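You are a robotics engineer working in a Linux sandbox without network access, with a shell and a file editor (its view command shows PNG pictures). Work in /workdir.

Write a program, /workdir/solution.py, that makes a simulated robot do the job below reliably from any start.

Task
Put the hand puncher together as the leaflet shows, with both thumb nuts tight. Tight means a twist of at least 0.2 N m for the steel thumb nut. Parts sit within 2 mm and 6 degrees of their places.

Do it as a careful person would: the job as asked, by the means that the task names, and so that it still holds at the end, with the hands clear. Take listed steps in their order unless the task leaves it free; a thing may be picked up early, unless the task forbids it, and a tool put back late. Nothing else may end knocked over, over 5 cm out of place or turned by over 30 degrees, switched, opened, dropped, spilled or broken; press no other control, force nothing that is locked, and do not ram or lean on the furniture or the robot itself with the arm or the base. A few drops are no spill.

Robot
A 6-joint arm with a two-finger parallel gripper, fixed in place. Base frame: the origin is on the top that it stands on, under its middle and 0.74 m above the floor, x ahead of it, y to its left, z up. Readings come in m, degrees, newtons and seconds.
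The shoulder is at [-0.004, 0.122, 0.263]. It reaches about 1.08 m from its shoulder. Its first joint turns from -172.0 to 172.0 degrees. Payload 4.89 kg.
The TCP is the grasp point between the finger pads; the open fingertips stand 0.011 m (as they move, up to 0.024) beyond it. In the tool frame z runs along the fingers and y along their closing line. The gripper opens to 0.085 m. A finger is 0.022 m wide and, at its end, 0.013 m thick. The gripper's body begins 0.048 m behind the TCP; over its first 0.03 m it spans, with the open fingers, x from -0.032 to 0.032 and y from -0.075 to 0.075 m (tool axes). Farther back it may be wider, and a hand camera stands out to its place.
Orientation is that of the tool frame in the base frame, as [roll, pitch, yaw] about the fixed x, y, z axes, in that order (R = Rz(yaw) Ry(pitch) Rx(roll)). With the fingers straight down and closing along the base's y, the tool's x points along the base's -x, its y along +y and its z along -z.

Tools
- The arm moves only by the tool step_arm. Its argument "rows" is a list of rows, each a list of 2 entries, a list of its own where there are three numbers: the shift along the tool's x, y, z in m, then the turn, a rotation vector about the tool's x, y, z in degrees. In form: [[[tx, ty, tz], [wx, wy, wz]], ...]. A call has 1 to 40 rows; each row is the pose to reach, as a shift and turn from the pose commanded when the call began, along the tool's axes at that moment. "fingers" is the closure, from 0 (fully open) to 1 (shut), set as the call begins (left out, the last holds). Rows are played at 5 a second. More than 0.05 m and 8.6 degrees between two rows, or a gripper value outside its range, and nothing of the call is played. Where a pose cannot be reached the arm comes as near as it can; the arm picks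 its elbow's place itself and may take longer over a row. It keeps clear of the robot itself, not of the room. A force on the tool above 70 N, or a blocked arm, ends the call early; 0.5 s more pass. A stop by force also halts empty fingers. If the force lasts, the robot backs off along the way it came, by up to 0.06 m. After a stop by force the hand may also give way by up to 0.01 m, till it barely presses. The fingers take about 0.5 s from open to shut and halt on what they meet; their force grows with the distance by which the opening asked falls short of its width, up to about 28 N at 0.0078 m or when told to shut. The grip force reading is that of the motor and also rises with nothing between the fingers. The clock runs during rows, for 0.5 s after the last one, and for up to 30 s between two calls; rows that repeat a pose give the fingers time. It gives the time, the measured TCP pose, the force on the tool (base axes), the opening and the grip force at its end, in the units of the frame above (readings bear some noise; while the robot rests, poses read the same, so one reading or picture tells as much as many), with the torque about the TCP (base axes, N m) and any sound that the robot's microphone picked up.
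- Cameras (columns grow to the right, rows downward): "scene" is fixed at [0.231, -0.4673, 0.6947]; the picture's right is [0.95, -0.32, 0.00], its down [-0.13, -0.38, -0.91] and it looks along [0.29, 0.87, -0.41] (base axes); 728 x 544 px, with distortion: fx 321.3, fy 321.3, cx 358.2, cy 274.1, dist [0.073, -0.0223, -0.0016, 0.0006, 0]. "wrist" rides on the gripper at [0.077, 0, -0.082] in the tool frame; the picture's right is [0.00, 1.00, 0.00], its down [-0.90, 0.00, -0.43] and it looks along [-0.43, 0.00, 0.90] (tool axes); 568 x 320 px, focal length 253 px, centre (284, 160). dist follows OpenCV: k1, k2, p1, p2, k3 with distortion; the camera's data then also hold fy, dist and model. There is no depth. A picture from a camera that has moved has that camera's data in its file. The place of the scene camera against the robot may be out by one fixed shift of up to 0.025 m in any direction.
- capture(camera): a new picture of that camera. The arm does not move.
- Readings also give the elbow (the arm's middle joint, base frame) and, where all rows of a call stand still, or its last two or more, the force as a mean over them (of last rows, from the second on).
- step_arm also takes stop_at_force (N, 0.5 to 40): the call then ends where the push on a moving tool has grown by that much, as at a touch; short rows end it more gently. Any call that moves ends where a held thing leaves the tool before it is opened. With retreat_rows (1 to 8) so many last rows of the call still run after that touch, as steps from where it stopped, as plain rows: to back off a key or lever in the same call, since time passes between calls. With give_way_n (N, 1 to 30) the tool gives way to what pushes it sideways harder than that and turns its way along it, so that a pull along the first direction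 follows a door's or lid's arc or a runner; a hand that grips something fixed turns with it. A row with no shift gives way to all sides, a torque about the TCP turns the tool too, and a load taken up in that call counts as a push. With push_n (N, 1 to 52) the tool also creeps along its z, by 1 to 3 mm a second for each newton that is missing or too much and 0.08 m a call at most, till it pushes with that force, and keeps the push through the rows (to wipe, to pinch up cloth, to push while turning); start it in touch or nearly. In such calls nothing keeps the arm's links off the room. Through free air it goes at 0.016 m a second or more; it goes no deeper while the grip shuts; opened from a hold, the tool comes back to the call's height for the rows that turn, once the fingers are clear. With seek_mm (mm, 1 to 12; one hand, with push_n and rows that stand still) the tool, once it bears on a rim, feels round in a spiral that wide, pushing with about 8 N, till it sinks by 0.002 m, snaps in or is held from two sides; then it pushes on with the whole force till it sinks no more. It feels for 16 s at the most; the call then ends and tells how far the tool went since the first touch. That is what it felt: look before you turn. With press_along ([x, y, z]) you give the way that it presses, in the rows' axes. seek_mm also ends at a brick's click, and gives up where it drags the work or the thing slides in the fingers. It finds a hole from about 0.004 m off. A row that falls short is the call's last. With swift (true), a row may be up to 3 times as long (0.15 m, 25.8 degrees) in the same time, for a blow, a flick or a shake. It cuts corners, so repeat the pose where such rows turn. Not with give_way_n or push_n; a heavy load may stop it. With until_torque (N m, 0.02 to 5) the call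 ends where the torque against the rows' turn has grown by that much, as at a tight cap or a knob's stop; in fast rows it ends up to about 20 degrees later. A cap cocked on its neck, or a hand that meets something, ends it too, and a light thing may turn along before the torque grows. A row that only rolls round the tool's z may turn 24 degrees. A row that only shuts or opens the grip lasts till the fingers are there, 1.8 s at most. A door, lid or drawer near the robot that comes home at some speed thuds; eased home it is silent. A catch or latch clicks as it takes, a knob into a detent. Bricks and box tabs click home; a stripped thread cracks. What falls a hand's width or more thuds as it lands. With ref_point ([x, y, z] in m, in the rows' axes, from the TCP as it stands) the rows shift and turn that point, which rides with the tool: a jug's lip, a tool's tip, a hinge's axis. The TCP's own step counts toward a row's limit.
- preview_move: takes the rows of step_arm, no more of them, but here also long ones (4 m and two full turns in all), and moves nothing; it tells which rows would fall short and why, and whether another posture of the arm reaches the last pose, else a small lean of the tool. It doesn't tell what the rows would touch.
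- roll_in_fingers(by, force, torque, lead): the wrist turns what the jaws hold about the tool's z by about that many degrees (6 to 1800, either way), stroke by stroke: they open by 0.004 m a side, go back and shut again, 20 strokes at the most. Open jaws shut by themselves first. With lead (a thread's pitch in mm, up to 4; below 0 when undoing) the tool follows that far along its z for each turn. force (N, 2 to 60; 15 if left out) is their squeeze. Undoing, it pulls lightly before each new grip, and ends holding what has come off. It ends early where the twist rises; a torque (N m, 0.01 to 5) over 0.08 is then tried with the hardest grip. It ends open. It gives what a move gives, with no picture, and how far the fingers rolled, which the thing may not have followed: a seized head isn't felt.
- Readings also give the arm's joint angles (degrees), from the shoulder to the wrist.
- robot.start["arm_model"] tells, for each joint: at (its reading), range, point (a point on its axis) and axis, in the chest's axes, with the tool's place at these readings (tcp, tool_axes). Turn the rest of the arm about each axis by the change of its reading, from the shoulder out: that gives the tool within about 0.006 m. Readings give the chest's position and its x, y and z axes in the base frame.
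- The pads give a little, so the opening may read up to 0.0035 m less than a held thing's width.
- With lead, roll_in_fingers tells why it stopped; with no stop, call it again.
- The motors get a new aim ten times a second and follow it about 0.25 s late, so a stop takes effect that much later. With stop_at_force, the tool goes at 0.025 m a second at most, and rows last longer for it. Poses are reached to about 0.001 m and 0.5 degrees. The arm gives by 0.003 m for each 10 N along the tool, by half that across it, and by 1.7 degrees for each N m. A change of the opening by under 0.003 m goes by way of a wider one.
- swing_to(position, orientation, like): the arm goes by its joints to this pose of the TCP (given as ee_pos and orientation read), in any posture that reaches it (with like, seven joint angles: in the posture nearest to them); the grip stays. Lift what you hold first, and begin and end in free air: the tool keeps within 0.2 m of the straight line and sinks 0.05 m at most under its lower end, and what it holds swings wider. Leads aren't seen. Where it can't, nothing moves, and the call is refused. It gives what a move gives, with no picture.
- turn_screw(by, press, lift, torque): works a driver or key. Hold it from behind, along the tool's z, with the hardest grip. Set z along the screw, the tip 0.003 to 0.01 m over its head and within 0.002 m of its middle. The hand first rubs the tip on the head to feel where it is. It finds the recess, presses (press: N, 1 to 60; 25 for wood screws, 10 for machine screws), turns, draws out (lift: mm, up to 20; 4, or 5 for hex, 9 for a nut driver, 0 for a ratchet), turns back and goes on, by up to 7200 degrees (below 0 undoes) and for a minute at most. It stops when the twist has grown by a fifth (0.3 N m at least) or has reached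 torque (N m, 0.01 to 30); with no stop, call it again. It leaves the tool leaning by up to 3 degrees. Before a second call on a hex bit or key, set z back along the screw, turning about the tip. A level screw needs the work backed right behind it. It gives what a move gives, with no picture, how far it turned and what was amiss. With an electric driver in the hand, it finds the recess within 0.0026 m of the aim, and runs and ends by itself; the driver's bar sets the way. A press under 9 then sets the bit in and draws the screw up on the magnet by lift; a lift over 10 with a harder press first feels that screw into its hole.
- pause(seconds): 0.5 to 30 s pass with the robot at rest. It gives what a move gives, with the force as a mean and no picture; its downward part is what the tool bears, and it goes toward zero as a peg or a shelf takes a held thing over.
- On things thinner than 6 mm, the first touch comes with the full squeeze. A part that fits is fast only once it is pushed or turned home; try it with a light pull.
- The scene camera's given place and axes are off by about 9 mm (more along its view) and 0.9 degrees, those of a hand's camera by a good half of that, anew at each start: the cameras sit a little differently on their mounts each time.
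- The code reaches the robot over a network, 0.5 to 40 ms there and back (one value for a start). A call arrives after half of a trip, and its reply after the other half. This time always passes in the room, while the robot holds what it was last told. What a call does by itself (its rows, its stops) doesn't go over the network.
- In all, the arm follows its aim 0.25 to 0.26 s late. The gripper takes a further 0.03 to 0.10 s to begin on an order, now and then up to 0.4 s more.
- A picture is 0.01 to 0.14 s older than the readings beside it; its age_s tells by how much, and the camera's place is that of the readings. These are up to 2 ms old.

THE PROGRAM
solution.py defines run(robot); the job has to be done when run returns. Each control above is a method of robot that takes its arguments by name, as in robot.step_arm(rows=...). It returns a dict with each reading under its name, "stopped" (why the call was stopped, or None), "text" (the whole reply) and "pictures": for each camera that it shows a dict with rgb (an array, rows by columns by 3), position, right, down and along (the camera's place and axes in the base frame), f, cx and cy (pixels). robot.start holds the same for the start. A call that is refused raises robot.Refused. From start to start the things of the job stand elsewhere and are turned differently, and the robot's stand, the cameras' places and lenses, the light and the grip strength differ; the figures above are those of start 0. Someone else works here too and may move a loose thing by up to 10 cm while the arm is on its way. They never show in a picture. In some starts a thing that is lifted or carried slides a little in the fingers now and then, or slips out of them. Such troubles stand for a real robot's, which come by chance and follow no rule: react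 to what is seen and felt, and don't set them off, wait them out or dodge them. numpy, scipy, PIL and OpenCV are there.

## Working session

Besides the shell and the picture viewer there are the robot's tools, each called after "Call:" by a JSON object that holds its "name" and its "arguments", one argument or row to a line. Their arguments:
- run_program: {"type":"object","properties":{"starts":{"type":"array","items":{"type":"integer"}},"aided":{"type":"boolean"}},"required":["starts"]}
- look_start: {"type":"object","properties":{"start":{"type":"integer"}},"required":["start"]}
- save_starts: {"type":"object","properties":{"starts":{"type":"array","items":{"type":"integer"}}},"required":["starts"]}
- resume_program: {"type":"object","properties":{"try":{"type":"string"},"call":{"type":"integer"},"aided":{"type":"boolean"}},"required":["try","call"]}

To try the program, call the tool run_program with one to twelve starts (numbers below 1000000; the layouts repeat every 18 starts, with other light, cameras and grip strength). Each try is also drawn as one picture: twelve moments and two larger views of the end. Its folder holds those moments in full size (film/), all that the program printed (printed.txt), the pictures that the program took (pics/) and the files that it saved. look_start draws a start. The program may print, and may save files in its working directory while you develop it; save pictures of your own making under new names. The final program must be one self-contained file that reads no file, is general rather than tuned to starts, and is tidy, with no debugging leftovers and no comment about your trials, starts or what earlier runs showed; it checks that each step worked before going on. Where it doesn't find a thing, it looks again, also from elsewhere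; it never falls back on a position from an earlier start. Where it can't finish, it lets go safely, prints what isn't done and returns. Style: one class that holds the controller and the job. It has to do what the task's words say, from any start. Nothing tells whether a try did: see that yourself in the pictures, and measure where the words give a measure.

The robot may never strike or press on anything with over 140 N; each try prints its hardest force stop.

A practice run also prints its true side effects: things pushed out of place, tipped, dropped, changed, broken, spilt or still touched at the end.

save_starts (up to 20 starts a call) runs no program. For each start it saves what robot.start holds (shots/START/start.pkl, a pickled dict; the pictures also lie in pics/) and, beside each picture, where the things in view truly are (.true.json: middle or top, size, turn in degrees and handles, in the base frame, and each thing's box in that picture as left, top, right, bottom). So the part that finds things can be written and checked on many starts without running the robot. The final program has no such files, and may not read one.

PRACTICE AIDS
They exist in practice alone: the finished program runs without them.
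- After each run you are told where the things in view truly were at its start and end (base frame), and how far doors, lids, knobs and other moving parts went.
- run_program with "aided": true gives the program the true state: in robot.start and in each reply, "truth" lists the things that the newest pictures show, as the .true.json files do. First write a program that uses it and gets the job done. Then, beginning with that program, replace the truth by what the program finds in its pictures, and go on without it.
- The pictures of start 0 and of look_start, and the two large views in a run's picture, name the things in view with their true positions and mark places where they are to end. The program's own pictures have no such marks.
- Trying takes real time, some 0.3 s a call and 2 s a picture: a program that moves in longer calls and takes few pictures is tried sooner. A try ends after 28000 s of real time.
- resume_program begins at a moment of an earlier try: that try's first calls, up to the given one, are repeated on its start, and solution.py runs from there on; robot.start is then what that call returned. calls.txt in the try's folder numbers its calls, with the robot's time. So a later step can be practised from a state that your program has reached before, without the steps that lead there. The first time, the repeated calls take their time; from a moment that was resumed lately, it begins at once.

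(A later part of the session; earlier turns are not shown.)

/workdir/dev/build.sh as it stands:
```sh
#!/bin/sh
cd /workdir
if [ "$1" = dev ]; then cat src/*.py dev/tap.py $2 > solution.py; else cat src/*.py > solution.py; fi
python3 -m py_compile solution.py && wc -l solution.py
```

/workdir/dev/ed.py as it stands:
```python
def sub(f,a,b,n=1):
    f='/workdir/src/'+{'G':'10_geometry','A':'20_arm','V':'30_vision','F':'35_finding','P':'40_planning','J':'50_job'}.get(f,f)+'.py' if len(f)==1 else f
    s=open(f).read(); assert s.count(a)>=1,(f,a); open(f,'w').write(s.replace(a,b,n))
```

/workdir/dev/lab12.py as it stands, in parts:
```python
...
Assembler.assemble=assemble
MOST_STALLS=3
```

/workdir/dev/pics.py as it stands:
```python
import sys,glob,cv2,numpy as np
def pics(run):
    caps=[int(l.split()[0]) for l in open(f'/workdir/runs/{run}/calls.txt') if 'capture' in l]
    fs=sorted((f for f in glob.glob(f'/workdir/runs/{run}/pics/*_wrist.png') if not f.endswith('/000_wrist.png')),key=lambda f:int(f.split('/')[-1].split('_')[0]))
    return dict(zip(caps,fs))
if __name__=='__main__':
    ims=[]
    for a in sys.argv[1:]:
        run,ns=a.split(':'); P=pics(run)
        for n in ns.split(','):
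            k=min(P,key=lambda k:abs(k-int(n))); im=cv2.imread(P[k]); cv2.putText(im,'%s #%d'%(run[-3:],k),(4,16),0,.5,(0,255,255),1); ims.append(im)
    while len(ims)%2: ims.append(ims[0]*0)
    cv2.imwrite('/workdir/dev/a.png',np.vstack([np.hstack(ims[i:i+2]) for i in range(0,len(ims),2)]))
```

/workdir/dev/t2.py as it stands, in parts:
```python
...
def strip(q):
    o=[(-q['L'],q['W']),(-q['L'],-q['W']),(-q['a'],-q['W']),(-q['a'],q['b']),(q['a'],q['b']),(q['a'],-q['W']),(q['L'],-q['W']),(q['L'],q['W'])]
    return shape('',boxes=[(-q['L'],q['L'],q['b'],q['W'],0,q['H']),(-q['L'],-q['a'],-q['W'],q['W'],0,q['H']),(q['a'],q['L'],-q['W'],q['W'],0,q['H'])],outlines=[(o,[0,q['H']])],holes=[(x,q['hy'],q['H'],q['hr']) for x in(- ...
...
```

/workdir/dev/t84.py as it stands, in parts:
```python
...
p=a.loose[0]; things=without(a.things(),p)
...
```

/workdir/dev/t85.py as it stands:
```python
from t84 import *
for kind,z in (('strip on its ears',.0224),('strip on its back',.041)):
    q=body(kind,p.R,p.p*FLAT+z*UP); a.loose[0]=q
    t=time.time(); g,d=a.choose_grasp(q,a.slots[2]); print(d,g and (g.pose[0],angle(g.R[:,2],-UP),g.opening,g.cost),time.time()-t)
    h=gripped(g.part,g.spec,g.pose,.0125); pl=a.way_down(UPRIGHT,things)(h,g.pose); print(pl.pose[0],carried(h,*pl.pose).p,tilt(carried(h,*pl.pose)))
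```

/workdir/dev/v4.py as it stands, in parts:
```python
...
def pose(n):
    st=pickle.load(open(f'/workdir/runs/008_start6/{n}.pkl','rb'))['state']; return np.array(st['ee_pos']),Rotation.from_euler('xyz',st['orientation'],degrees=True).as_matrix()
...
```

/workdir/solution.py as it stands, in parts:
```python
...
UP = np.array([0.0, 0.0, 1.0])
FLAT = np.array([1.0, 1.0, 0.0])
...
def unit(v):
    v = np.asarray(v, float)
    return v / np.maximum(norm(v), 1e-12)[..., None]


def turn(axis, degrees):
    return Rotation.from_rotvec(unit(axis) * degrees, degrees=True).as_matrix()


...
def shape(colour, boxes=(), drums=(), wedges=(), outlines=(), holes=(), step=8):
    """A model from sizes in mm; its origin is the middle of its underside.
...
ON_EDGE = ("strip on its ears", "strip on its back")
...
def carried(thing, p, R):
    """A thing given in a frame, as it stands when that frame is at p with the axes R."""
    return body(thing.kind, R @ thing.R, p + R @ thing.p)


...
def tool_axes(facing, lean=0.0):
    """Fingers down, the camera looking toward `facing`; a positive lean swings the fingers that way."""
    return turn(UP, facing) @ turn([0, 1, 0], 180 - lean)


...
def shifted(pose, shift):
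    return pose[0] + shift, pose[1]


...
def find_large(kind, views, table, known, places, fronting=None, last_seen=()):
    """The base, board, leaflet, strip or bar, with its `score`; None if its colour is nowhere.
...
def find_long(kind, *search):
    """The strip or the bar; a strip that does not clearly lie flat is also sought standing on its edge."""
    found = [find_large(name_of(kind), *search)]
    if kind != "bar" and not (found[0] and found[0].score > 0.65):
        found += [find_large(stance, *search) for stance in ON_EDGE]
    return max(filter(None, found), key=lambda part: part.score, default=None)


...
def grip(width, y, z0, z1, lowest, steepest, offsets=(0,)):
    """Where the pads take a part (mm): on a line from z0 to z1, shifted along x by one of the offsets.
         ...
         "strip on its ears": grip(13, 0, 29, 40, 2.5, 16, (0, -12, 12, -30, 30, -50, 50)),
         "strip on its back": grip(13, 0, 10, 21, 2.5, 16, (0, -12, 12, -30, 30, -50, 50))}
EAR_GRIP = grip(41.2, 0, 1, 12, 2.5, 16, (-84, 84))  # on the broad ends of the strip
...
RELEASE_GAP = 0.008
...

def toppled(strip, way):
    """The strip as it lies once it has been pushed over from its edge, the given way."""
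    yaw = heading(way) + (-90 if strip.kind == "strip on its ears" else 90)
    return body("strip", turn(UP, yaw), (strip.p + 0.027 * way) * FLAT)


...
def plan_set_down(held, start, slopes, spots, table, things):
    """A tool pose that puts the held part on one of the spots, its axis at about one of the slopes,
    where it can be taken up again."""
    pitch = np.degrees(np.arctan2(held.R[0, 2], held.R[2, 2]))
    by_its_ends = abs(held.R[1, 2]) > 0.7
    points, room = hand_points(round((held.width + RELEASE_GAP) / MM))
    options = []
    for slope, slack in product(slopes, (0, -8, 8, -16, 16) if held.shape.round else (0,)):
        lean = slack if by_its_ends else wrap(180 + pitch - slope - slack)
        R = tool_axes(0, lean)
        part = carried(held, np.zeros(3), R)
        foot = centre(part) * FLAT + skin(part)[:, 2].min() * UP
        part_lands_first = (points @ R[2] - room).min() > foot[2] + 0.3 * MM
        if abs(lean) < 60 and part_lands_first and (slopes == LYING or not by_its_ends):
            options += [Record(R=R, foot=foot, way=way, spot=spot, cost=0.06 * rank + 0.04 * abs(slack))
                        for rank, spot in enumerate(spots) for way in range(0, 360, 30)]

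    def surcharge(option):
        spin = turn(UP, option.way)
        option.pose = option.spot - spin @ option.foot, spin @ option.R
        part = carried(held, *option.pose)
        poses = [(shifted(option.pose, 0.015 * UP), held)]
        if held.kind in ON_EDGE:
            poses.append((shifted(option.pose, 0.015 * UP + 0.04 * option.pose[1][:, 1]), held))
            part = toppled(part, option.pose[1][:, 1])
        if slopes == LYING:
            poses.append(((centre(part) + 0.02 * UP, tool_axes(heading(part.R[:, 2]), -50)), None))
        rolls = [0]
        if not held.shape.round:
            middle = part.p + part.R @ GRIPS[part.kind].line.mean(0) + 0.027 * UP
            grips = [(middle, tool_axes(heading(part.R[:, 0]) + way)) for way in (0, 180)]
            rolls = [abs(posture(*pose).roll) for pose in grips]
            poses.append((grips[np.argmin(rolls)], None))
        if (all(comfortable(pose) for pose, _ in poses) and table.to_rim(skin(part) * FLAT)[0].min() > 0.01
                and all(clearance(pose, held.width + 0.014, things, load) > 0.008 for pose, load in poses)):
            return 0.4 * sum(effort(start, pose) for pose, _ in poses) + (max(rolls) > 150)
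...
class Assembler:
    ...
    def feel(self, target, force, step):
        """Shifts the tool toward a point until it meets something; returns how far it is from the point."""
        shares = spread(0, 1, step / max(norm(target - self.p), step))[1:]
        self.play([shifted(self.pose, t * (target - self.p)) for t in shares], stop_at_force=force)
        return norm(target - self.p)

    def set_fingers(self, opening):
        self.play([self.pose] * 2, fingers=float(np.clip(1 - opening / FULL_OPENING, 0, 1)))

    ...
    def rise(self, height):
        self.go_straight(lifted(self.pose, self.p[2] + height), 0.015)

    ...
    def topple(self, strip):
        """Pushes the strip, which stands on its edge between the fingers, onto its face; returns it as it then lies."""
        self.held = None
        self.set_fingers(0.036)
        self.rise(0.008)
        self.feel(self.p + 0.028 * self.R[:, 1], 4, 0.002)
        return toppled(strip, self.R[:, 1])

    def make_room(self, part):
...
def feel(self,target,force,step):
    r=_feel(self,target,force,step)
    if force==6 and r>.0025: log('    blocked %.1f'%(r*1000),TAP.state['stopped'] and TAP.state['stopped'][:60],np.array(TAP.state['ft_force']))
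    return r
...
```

View /workdir/dev/a.png

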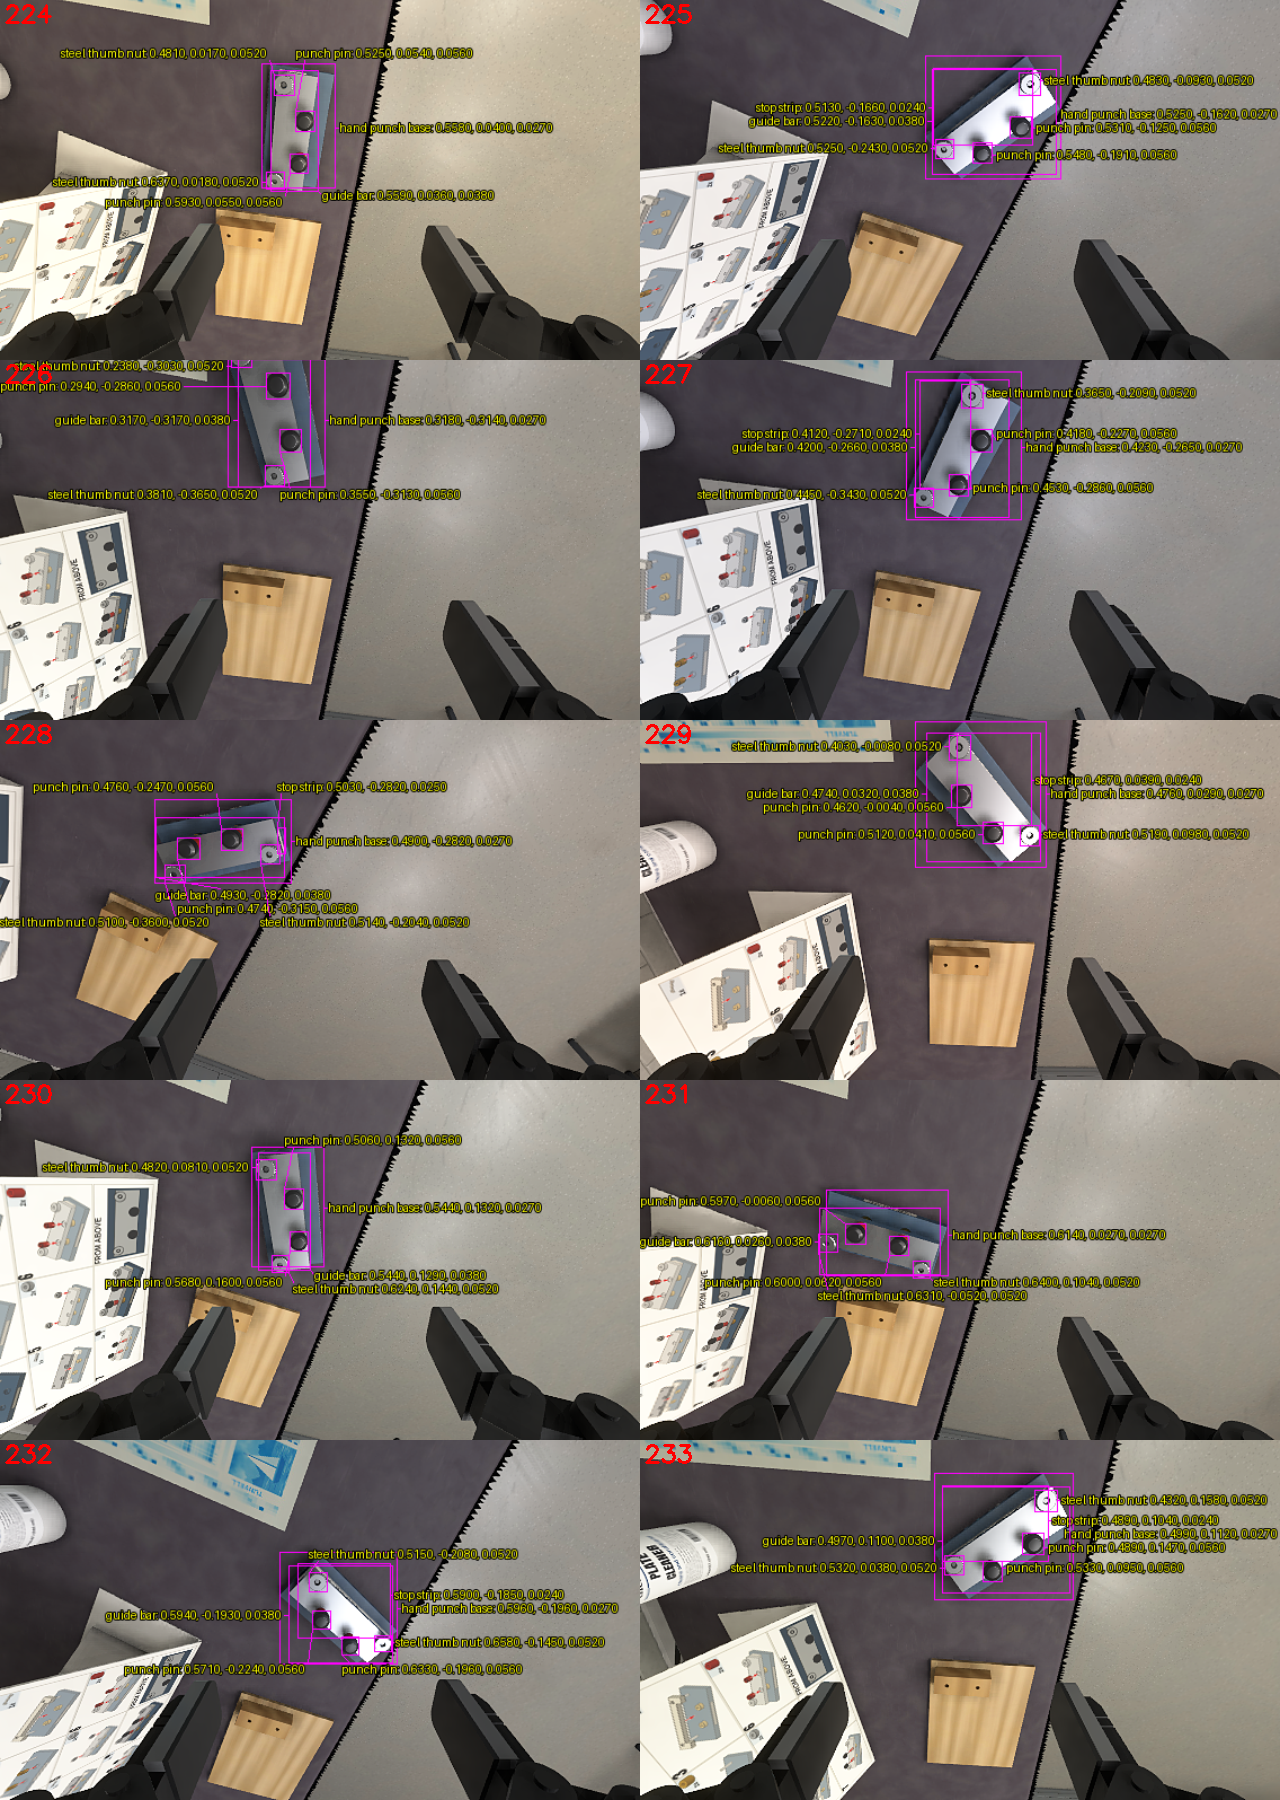

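Call:
{"name": "resume_program", "arguments": {
  "try": "056_start224",
  "call": 1,
  "aided": true
}}

```text
start 224: the program ran to its end; ended at 668 s after 318 calls; force stops 0; side effects: none; picture: runs/057_start224/film.png
truly, at the start (base frame, m): hand punch base middle [0.559, 0.039, 0.027], turned -179.0 degrees; stop strip middle [0.93, 0.017, 0.016], turned 180.0 degrees; guide bar middle [0.93, -0.061, 0.016], turned 180.0 degrees; punch die middle [0.815, -0.129, 0.009], turned -104.0 degrees; rubber spring middle [0.663, -0.073, 0.01], turned -152.0 degrees; punch pin middle [0.704, -0.145, 0.024], turned 72.0 degrees; punch die middle [1.063, -0.02, 0.009], turned 4.0 degrees; rubber spring middle [0.675, 0.122, 0.01], turned -78.0 degrees; punch pin middle [0.939, 0.105, 0.033], turned 131.0 degrees; steel thumb nut middle [0.535, -0.055, 0.008], turned -6.0 degrees; steel thumb nut middle [0.716, -0.092, 0.008], turned -46.0 degrees; punch parts board middle [0.89, 0.01, 0.021], turned 180.0 degrees
truly, at the end (base frame, m): hand punch base middle [0.559, 0.039, 0.027], turned -179.0 degrees; stop strip middle [0.56, 0.027, 0.025], turned -179.0 degrees; guide bar middle [0.93, -0.061, 0.016], turned 180.0 degrees; punch die middle [0.815, -0.129, 0.009], turned -104.0 degrees; rubber spring middle [0.663, -0.073, 0.01], turned -152.0 degrees; punch pin middle [0.704, -0.145, 0.024], turned 72.0 degrees; punch die middle [1.063, -0.02, 0.009], turned 4.0 degrees; rubber spring middle [0.675, 0.122, 0.01], turned -78.0 degrees; punch pin middle [0.939, 0.105, 0.033], turned 131.0 degrees; steel thumb nut middle [0.535, -0.055, 0.008], turned -6.0 degrees; steel thumb nut middle [0.716, -0.092, 0.008], turned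 -46.0 degrees
truly, parts that move: plate cleaner flip lid turns from 0 (shut) to 140 (open) degrees: 125 at the start, 125 to 125 on the way, 125 at the end
Setback: lab: strip upended.
Setback: the strip does not go into its place.
Not done: fit a bar, fit a nut, fit a nut, fit a spring, fit a spring, fit a pin, fit a pin, tighten a nut, tighten a nut.
```

```bash
cd /workdir; dev/build.sh; cut -c1-220 runs/057_start224/log.txt | tail -50
```

```text
1958 solution.py
#153 339s pick support 0.47 open 12.8 cpu0
#153 339s     route 4 34 38 38 31
#158 353s topple [ 537.01 -136.34    0.  ] -150.1204496250802 cpu0
#160 356s set_down at [ 537.01 -136.34    0.  ] tilt 0 low 0.0 cpu0
#167 367s inspect strip on its back 0.81 t0 at [ 531.21 -151.46   20.63] r0.55 cpu3
#169 372s strays 4 views  cpu0
#169 372s choose_grasp direct False lean 3 slant 3 open 27 cost 0.28 cpu2
#175 385s strays 1 views  cpu0
#177 386s see_held [2.08 0.21 0.6 ] [-0.03  1.    0.2 ] model: strip on its back t0 at [ 531.31 -151.68   20.78] open 12.6 cpu0
#177 386s pick support 0.64 open 12.6 cpu0
#177 386s     route 4 35 47 47 39 30
#182 400s topple [ 536.28 -135.75    0.  ] -150.01046723364556 cpu0
#184 403s set_down at [ 536.28 -135.75    0.  ] tilt 0 low 0.0 cpu0
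#191 415s inspect strip on its back 0.66 t0 at [ 547.2  -141.56   20.63] r0.57 cpu2
#193 420s strays 4 views  cpu0
#193 420s choose_grasp direct False lean 3 slant 3 open 27 cost 0.36 cpu2
#199 434s strays 1 views  cpu0
#201 435s see_held [-0.84  0.17  1.25] [-0.04  2.44  0.13] model: strip on its back t0 at [ 544.87 -143.38   20.76] open 13.3 cpu0
#201 435s pick support 0.61 open 13.3 cpu0
#201 435s     route 4 33 37 37 38 31
#206 450s topple [ 549.76 -133.58   -0.  ] -179.61570092996348 cpu0
#208 453s set_down at [ 549.76 -133.58   -0.  ] tilt 0 low 0.0 cpu0
#215 464s inspect strip on its ears 0.65 t4 at [ 548.02 -145.05    1.92] r0.57 cpu3
#217 469s strays 4 views  cpu0
#217 469s choose_grasp direct False lean 4 slant 0 open 27 cost 0.54 cpu2
#223 484s strays 1 views  cpu0
#225 485s see_held [-0.14  0.38  0.98] [0.19 2.18 0.27] model: strip on its ears t5 at [ 546.37 -144.87    2.  ] open 13.4 cpu0
#225 485s pick support 0.60 open 13.4 cpu0
#225 485s     route -14 23 38 37 38 34 30
#230 499s topple [ 536.21 -137.11   -0.  ] 29.900698133118546 cpu0
#232 502s set_down at [ 536.21 -137.11   -0.  ] tilt 0 low 0.0 cpu0
#232 502s PRINT Setback: the strip does not go into its place.
#241 515s overview base t0/0 d[0.4 0.4 -0.1] y0.0, board 0.79 t0/0 d[0.3 -0.2 -0.5] y0.1, leaflet 0.83 t0/0 d[3.0 -3.5 -0.5] y0.1 cpu2
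#245 523s locate_base support 0.95 base t0/0 d[-0.1 0.7 -0.1] y-0.1 cpu0
#245 523s seated None | support 0.09 colour 0.02 !!strip t1/96 d[13.4 170.1 3.7] y-178.9 off [ 0.23 -0.04  0.16] cpu0
#282 574s survey board 0.81 t0/0 d[0.1 -0.1 -0.4] y-0.1, leaflet 0.79 t0/0 d[1.9 -3.4 -0.5] y-0.1, strip 0.88 t0/0 d[0.3 0.1 -0.5] y0.2, bar 0.87 t0/0 d[-0.0 -0.4 0.0] y-0.1, spring 0.90 t0/0 d[0.4 0.3 0.0], spring 0.89 
#288 614s inspect strip 0.92 t0/0 d[0.5 0.6 -0.5] y0.1 r0.59 cpu2
#290 618s strays 4 views  cpu0
#290 618s choose_grasp direct True lean 9 slant 9 open 36 cost 0.76 cpu0
#296 629s strays 1 views  cpu0
#298 630s see_held [-0.25  0.05  0.5 ] [ 0.04  0.4  -0.08] model: strip t0/0 d[0.5 0.4 -0.4] y-0.1 open 22.2 cpu0
#298 630s pick support 0.81 open 22.2 cpu0
#298 630s     route 5 41 78 81 77 73 72 71 73 76 81 80 70
#302 640s see_held [-0.36  0.25 -0.19] [ 0.02 -0.42  0.28] model: strip t0/0 d[-0.1 0.1 0.3] y-0.1 open 22.2 cpu0
#302 640s locate_base support 0.98 base t0/0 d[0.4 0.6 -0.1] y-0.2 cpu0
#306 652s     step_arm seek stopped in row 2: it sank and bears again, or is held from two sides;   [-0.6  0.6  0.1]
#307 653s lower_into True [0.08 0.03 0.2 ] cpu0
#314 662s locate_base support 0.93 base t0/0 d[-0.1 0.3 -0.1] y-0.1 cpu0
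#314 662s seated ok | support 0.93 colour 0.87 strip t0/0 d[-0.2 0.5 0.3] y-0.1 off [0.7  0.74 0.77] cpu0
#318 668s PRINT Not done: fit a bar, fit a nut, fit a nut, fit a spring, fit a spring, fit a pin, fit a pin, tighten a nut, tighten a nut.
```

```bash
cd /workdir; cmp solution.py dev/sol_056.py && echo clean; cut -c1-200 runs/057_start224/log.txt | head -42; python3 dev/pics.py 057_start224:$(grep -E "topple" runs/057_start224/log.txt | sed -E 's/^#([0-9]+).*/\1/' | awk '{printf "%s%d",(NR>1?",":""),$1+6}')
```

```text
clean
#9 15s overview base t0/0 d[0.9 0.4 -0.1] y-0.3, board 0.76 t0/0 d[-1.5 2.2 -0.5] y-0.2, leaflet 0.85 t0 at [ 852.37 -333.4   132.5 ] cpu2
#17 34s calibrate_camera [-0.75  4.47 -5.24] [ 0.35 -0.11 -0.55] base t0/0 d[-0.2 0.4 -0.1] y-0.1 cpu1
#29 50s survey board 0.77 t0/0 d[0.2 -0.2 -0.5] y-0.0, leaflet 0.83 t0/0 d[2.6 -3.7 -0.5] y-0.1, strip 0.91 t0/0 d[0.3 0.5 -0.5] y-0.1, bar 0.87 t0/0 d[0.1 -0.4 0.0] y-0.0, spring 0.89 t0/0 d[0.6 0.3 
#35 90s inspect strip 0.89 t0/0 d[-0.1 0.5 -0.5] y-0.0 r0.93 cpu1
#37 94s strays 4 views  cpu0
#37 94s UPEND 0.002161930216932088
#43 107s open 0.0221
#49 121s left 0.003648334351656886
#52 125s TRUTH [([0.93, 0.018, 0.03], 90)]
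#53 127s PRINT Setback: lab: strip upended.
#60 138s overview base t0/0 d[0.2 0.4 -0.1] y0.0, board 0.77 t0/0 d[0.2 -0.1 -0.5] y0.1, leaflet 0.83 t0/0 d[3.0 -3.6 -0.5] y0.0 cpu1
#64 146s locate_base support 0.96 base t0/0 d[-0.1 0.4 -0.1] y-0.1 cpu0
#64 146s seated None | support 0.10 colour 0.02 !!strip t0/90 d[-370.8 8.9 -6.1] y0.8 off [ 0.07 -0.08 -0.6 ] cpu0
#88 176s survey board 0.80 t0/0 d[0.1 -0.0 -0.5] y-0.0, leaflet 0.81 t0/0 d[2.5 -3.7 -0.5] y-0.0, strip on its back 0.79 t0 at [930.12  18.13  29.61], bar 0.85 t0/0 d[-0.0 -0.2 0.0] y0.0, spring 0.90 
#94 213s inspect strip on its back 0.70 t0 at [930.08  17.88  29.6 ] r0.93 cpu3
#96 218s strays 4 views  cpu0
#96 218s choose_grasp direct False lean 3 slant 3 open 27 cost 0.33 cpu1
#102 231s strays 1 views  cpu0
#104 232s see_held [-1.13  0.18 -1.51] [-0.04 -0.85  0.2 ] model: strip on its back t0 at [930.08  18.2   29.58] open 12.6 cpu0
#104 232s pick support 0.64 open 12.6 cpu0
#104 232s     route 14 53 68 68 68 68 68 68 68 68 68 68 68 68 64 34
#110 253s topple [ 550.56 -133.77   -0.  ] 180.0 cpu0
#112 256s set_down at [ 550.56 -133.77   -0.  ] tilt 0 low 0.0 cpu0
#119 266s inspect strip on its ears 0.73 t5 at [ 551.37 -144.79    2.17] r0.57 cpu3
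#121 270s strays 4 views  cpu0
#121 270s choose_grasp direct False lean 5 slant 0 open 27 cost 0.63 cpu3
#126 282s strays 1 views  cpu0
#128 284s see_held [-0.04 -0.14  0.78] [0.01 2.07 0.02] model: strip on its ears t4 at [ 550.95 -144.44    2.21] open 12.9 cpu0
#128 284s pick support 0.50 open 12.9 cpu0
#128 284s     route -14 24 38 36 35 35 35 36 37 38 39 39 39 31
#134 304s topple [ 537.06 -136.43   -0.  ] 29.80000000000003 cpu0
#136 308s set_down at [ 537.06 -136.43   -0.  ] tilt 0 low 0.0 cpu0
#143 319s inspect strip on its back 0.63 t0 at [ 564.77 -154.82   20.64] r0.59 cpu4
#145 324s strays 4 views  cpu0
#145 324s choose_grasp direct False lean 12 slant 12 open 27 cost 0.59 cpu2
#151 338s strays 1 views  cpu0
#153 339s see_held [-0.18  0.17 -0.53] [0.04 0.23 0.24] model: strip on its back t0 at [ 564.5  -154.58   20.85] open 12.8 cpu0
#153 339s pick support 0.47 open 12.8 cpu0
#153 339s     route 4 34 38 38 31
#158 353s topple [ 537.01 -136.34    0.  ] -150.1204496250802 cpu0
#160 356s set_down at [ 537.01 -136.34    0.  ] tilt 0 low 0.0 cpu0
#167 367s inspect strip on its back 0.81 t0 at [ 531.21 -151.46   20.63] r0.55 cpu3
```

View /workdir/dev/a.png

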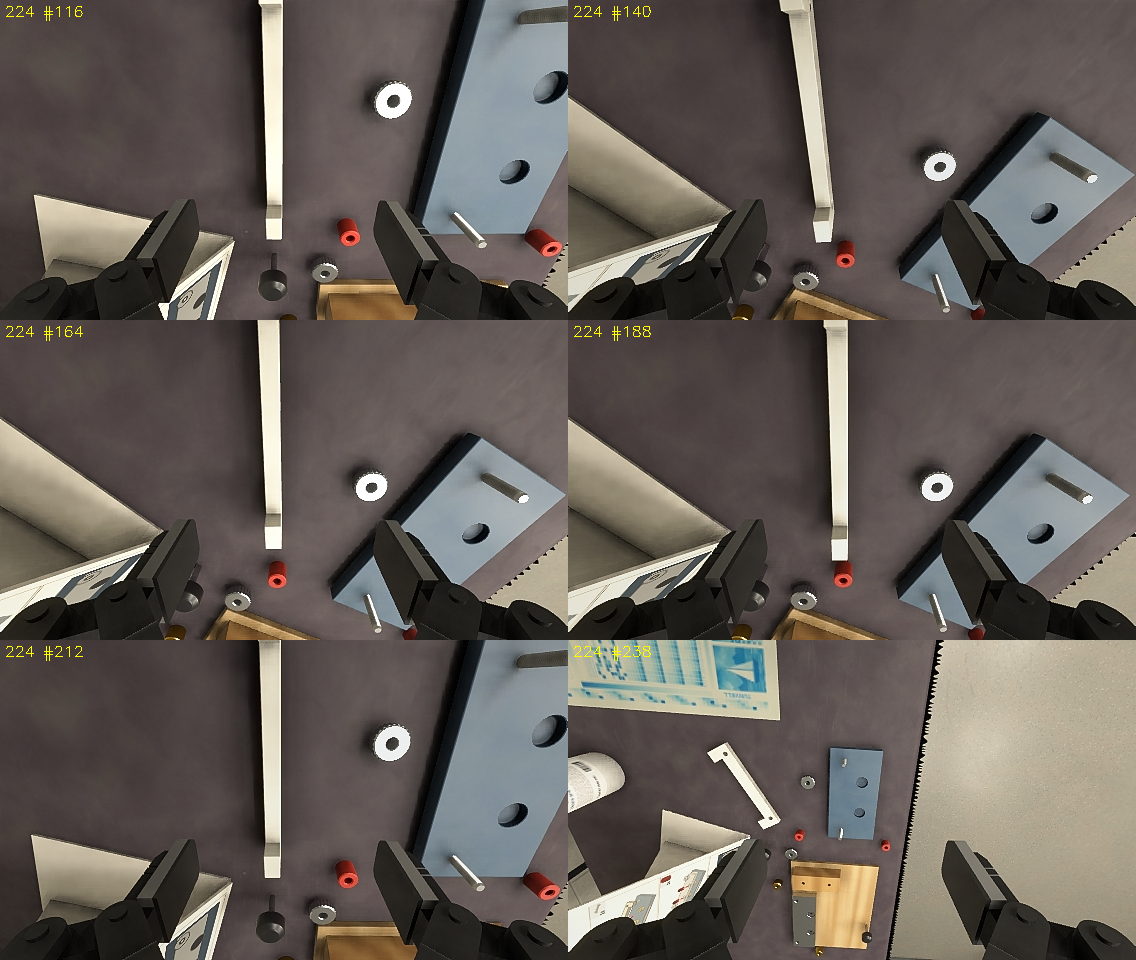

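```bash
cd /workdir/dev; cat > /tmp/e.py <<'E'
from ed import sub
sub('F','''        found += [find_large(stance, *search) for stance in ON_EDGE]
''','''        standing = (find_large(stance, *search) for stance in ON_EDGE)
        found += [part for part in standing if part and part.p[2] > -0.004]
''')
sub('P','grip(13, 0, 10, 21,','grip(13, 0, 17, 21,')
sub('P','''def toppled(strip, way):
    """The strip as it lies once it has been pushed over from its edge, the given way."""
''','''def toppled(strip):
    """A strip that leans on its edge, as it lies once it has gone over."""
    way = unit(strip.R[:, 2] * FLAT)
''')
sub('P','''    where it can be taken up again."""
''','''    where it can be taken up again. A strip on its edge is banked past its tipping point."""
''')
sub('P','''    for slope, slack in product(slopes, (0, -8, 8, -16, 16) if held.shape.round else (0,)):
''','''    slacks = (0, -8, 8, -16, 16) if held.shape.round else (0,)
    for slope, slack, bank in product(slopes, slacks, (32, -32) if held.kind in ON_EDGE else (0,)):
''')
sub('P','''        R = tool_axes(0, lean)
        part = carried(held, np.zeros(3), R)''','''        R = turn([1, 0, 0], bank) @ tool_axes(0, lean)
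        part = carried(held, np.zeros(3), R)''')
sub('P','''            poses.append((shifted(option.pose, 0.015 * UP + 0.04 * option.pose[1][:, 1]), held))
            part = toppled(part, option.pose[1][:, 1])
''','''            poses.append((shifted(option.pose, 0.015 * UP + 0.03 * unit(part.R[:, 2] * FLAT)), held))
            part = toppled(part)
''')
sub('J','''        """Pushes the strip, which stands on its edge between the fingers, onto its face; returns it as it then lies."""
        self.held = None
        self.set_fingers(0.036)
        self.rise(0.008)
        self.feel(self.p + 0.028 * self.R[:, 1], 4, 0.002)
        return toppled(strip, self.R[:, 1])
''','''        """Lets the strip that leans between the fingers sink onto its face; returns it as it then lies."""
        self.held = None
        self.set_fingers(self.opening + RELEASE_GAP)
        self.feel(self.p + 0.03 * unit(strip.R[:, 2] * FLAT) + 0.004 * UP, 4, 0.002)
        return toppled(strip)
''')
E
PYTHONPATH=.:$PYTHONPATH python3 /tmp/e.py; timeout 100 python3 t85.py; cd ..; dev/build.sh; awk 'length>120' solution.py | wc -l; cp solution.py dev/sol_058.py
```

```text
False (array([ 0.737, -0.041,  0.074]), np.float64(0.09349967330009742), 0.027000000000000003, np.float64(0.22061700540971438)) 1.8777711391448975
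[ 0.539 -0.178  0.047] [ 0.516 -0.165  0.003] 31.99999999999999
False (array([ 0.737, -0.041,  0.08 ]), np.float64(0.09349967330009742), 0.027000000000000003, np.float64(0.22050018348891895)) 1.8355653285980225
[ 0.534 -0.175  0.037] [ 0.516 -0.165  0.003] 31.99999999999999
1960 solution.py
0
```

```bash
cd /workdir; sed -i 's/^MOST_STALLS=3/MOST_STALLS=2/' dev/lab12.py; dev/build.sh dev dev/lab12.py
```

```text
2064 solution.py
```

Call:
{"name": "resume_program", "arguments": {
  "try": "056_start224",
  "call": 1,
  "aided": true
}}

```text
start 224: the program ran to its end; ended at 312 s after 146 calls; force stops 0; side effects: none; picture: runs/058_start224/film.png
truly, at the start (base frame, m): hand punch base middle [0.559, 0.039, 0.027], turned -179.0 degrees; stop strip middle [0.93, 0.017, 0.016], turned 180.0 degrees; guide bar middle [0.93, -0.061, 0.016], turned 180.0 degrees; punch die middle [0.815, -0.129, 0.009], turned -104.0 degrees; rubber spring middle [0.663, -0.073, 0.01], turned -152.0 degrees; punch pin middle [0.704, -0.145, 0.024], turned 72.0 degrees; punch die middle [1.063, -0.02, 0.009], turned 4.0 degrees; rubber spring middle [0.675, 0.122, 0.01], turned -78.0 degrees; punch pin middle [0.939, 0.105, 0.033], turned 131.0 degrees; steel thumb nut middle [0.535, -0.055, 0.008], turned -6.0 degrees; steel thumb nut middle [0.716, -0.092, 0.008], turned -46.0 degrees; punch parts board middle [0.89, 0.01, 0.021], turned 180.0 degrees
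truly, at the end (base frame, m): hand punch base middle [0.559, 0.039, 0.027], turned -179.0 degrees; stop strip middle [0.559, 0.027, 0.025], turned -179.0 degrees; guide bar middle [0.93, -0.061, 0.016], turned 180.0 degrees; punch die middle [0.815, -0.129, 0.009], turned -104.0 degrees; rubber spring middle [0.663, -0.073, 0.01], turned -152.0 degrees; punch pin middle [0.704, -0.145, 0.024], turned 72.0 degrees; punch die middle [1.063, -0.02, 0.009], turned 4.0 degrees; rubber spring middle [0.675, 0.122, 0.01], turned -78.0 degrees; punch pin middle [0.939, 0.105, 0.033], turned 131.0 degrees; steel thumb nut middle [0.535, -0.055, 0.008], turned -6.0 degrees; steel thumb nut middle [0.716, -0.092, 0.008], turned -46.0 degrees
truly, parts that move: plate cleaner flip lid turns from 0 (shut) to 140 (open) degrees: 125 at the start, 125 to 125 on the way, 125 at the end
Setback: lab: strip upended.
Not done: fit a bar, fit a nut, fit a nut, fit a spring, fit a spring, fit a pin, fit a pin, tighten a nut, tighten a nut.
```

```bash
cd /workdir; dev/build.sh; cmp solution.py dev/sol_058.py && echo clean; cut -c1-170 runs/058_start224/log.txt | tail -32
```

```text
1960 solution.py
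clean
#37 86s strays 4 views  cpu0
#37 86s UPEND 0.0021491386089947766
#43 99s open 0.0218
#49 114s left 0.0035588991783203597
#52 117s TRUTH [([0.93, 0.017, 0.03], 90)]
#53 119s PRINT Setback: lab: strip upended.
#60 130s overview base t0/0 d[0.5 0.6 -0.1] y0.1, board 0.77 t0/0 d[0.2 0.1 -0.5] y0.1, leaflet 0.84 t0/0 d[2.9 -3.2 -0.5] y0.1 cpu1
#64 137s locate_base support 0.96 base t0/0 d[-0.2 0.5 -0.1] y-0.1 cpu0
#64 137s seated None | support 0.09 colour 0.02 !!strip t0/90 d[-370.8 10.1 -6.3] y1.1 off [ 0.29  0.12 -0.74] cpu0
#88 168s survey board 0.78 t0/0 d[0.1 0.0 -0.5] y-0.0, leaflet 0.82 t0/0 d[2.4 -3.5 -0.5] y-0.0, strip on its back 0.79 t0 at [930.3   17.64  29.6 ], bar 0.86 t0/0 d[0.0 
#94 205s inspect strip on its back 0.50 t0 at [941.66  17.47  29.59] r0.94 cpu3
#96 209s strays 4 views  cpu0
#96 209s choose_grasp direct False lean 0 slant 0 open 27 cost 0.22 cpu1
#102 221s strays 1 views  cpu0
#104 223s see_held [-0.75  0.17 -0.14] [0.01 0.78 0.18] model: strip on its back t0 at [941.64  17.43  29.54] open 13.0 cpu0
#104 223s pick support 0.55 open 13.0 cpu0
#104 223s     route 13 46 70 70 70 70 69 69 69 69 69 70 70 72 73 51 30
#109 243s topple [ 550.08 -144.28    0.  ] 179.54160678196646 cpu0
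#111 246s set_down at [ 550.08 -144.28    0.  ] tilt 0 low 0.0 cpu0
#118 260s inspect strip 0.90 t0/0 d[-0.3 0.2 -0.5] y-0.2 r0.56 cpu1
#120 262s strays 4 views  cpu0
#120 262s choose_grasp direct True lean 0 slant 0 open 36 cost 0.17 cpu0
#126 274s strays 1 views  cpu0
#128 275s see_held [ 0.03  0.25 -1.44] [ 0.07 -1.06  0.43] model: strip t0/0 d[-0.2 0.4 -0.3] y0.1 open 21.8 cpu0
#128 275s pick support 0.81 open 21.8 cpu0
#128 275s     route 5 44 73 73 73 73 73 73 73 70
#131 282s see_held [-0.21  0.3  -0.03] [ 0.07 -0.55  0.47] model: strip t0/1 d[-0.2 -0.3 0.5] y0.6 open 21.8 cpu0
#131 282s locate_base support 0.99 base t0/0 d[0.1 0.5 -0.1] y-0.0 cpu0
#135 296s lower_into True [-0.38 -0.19  0.48] cpu0
#142 306s locate_base support 0.92 base t0/0 d[0.1 0.4 -0.1] y-0.1 cpu0
#142 306s seated ok | support 0.93 colour 0.87 strip t0/0 d[0.3 0.3 0.3] y-0.0 off [0.07 0.32 0.8 ] cpu0
#146 312s PRINT Not done: fit a bar, fit a nut, fit a nut, fit a spring, fit a spring, fit a pin, fit a pin, tighten a nut, tighten a nut.
```

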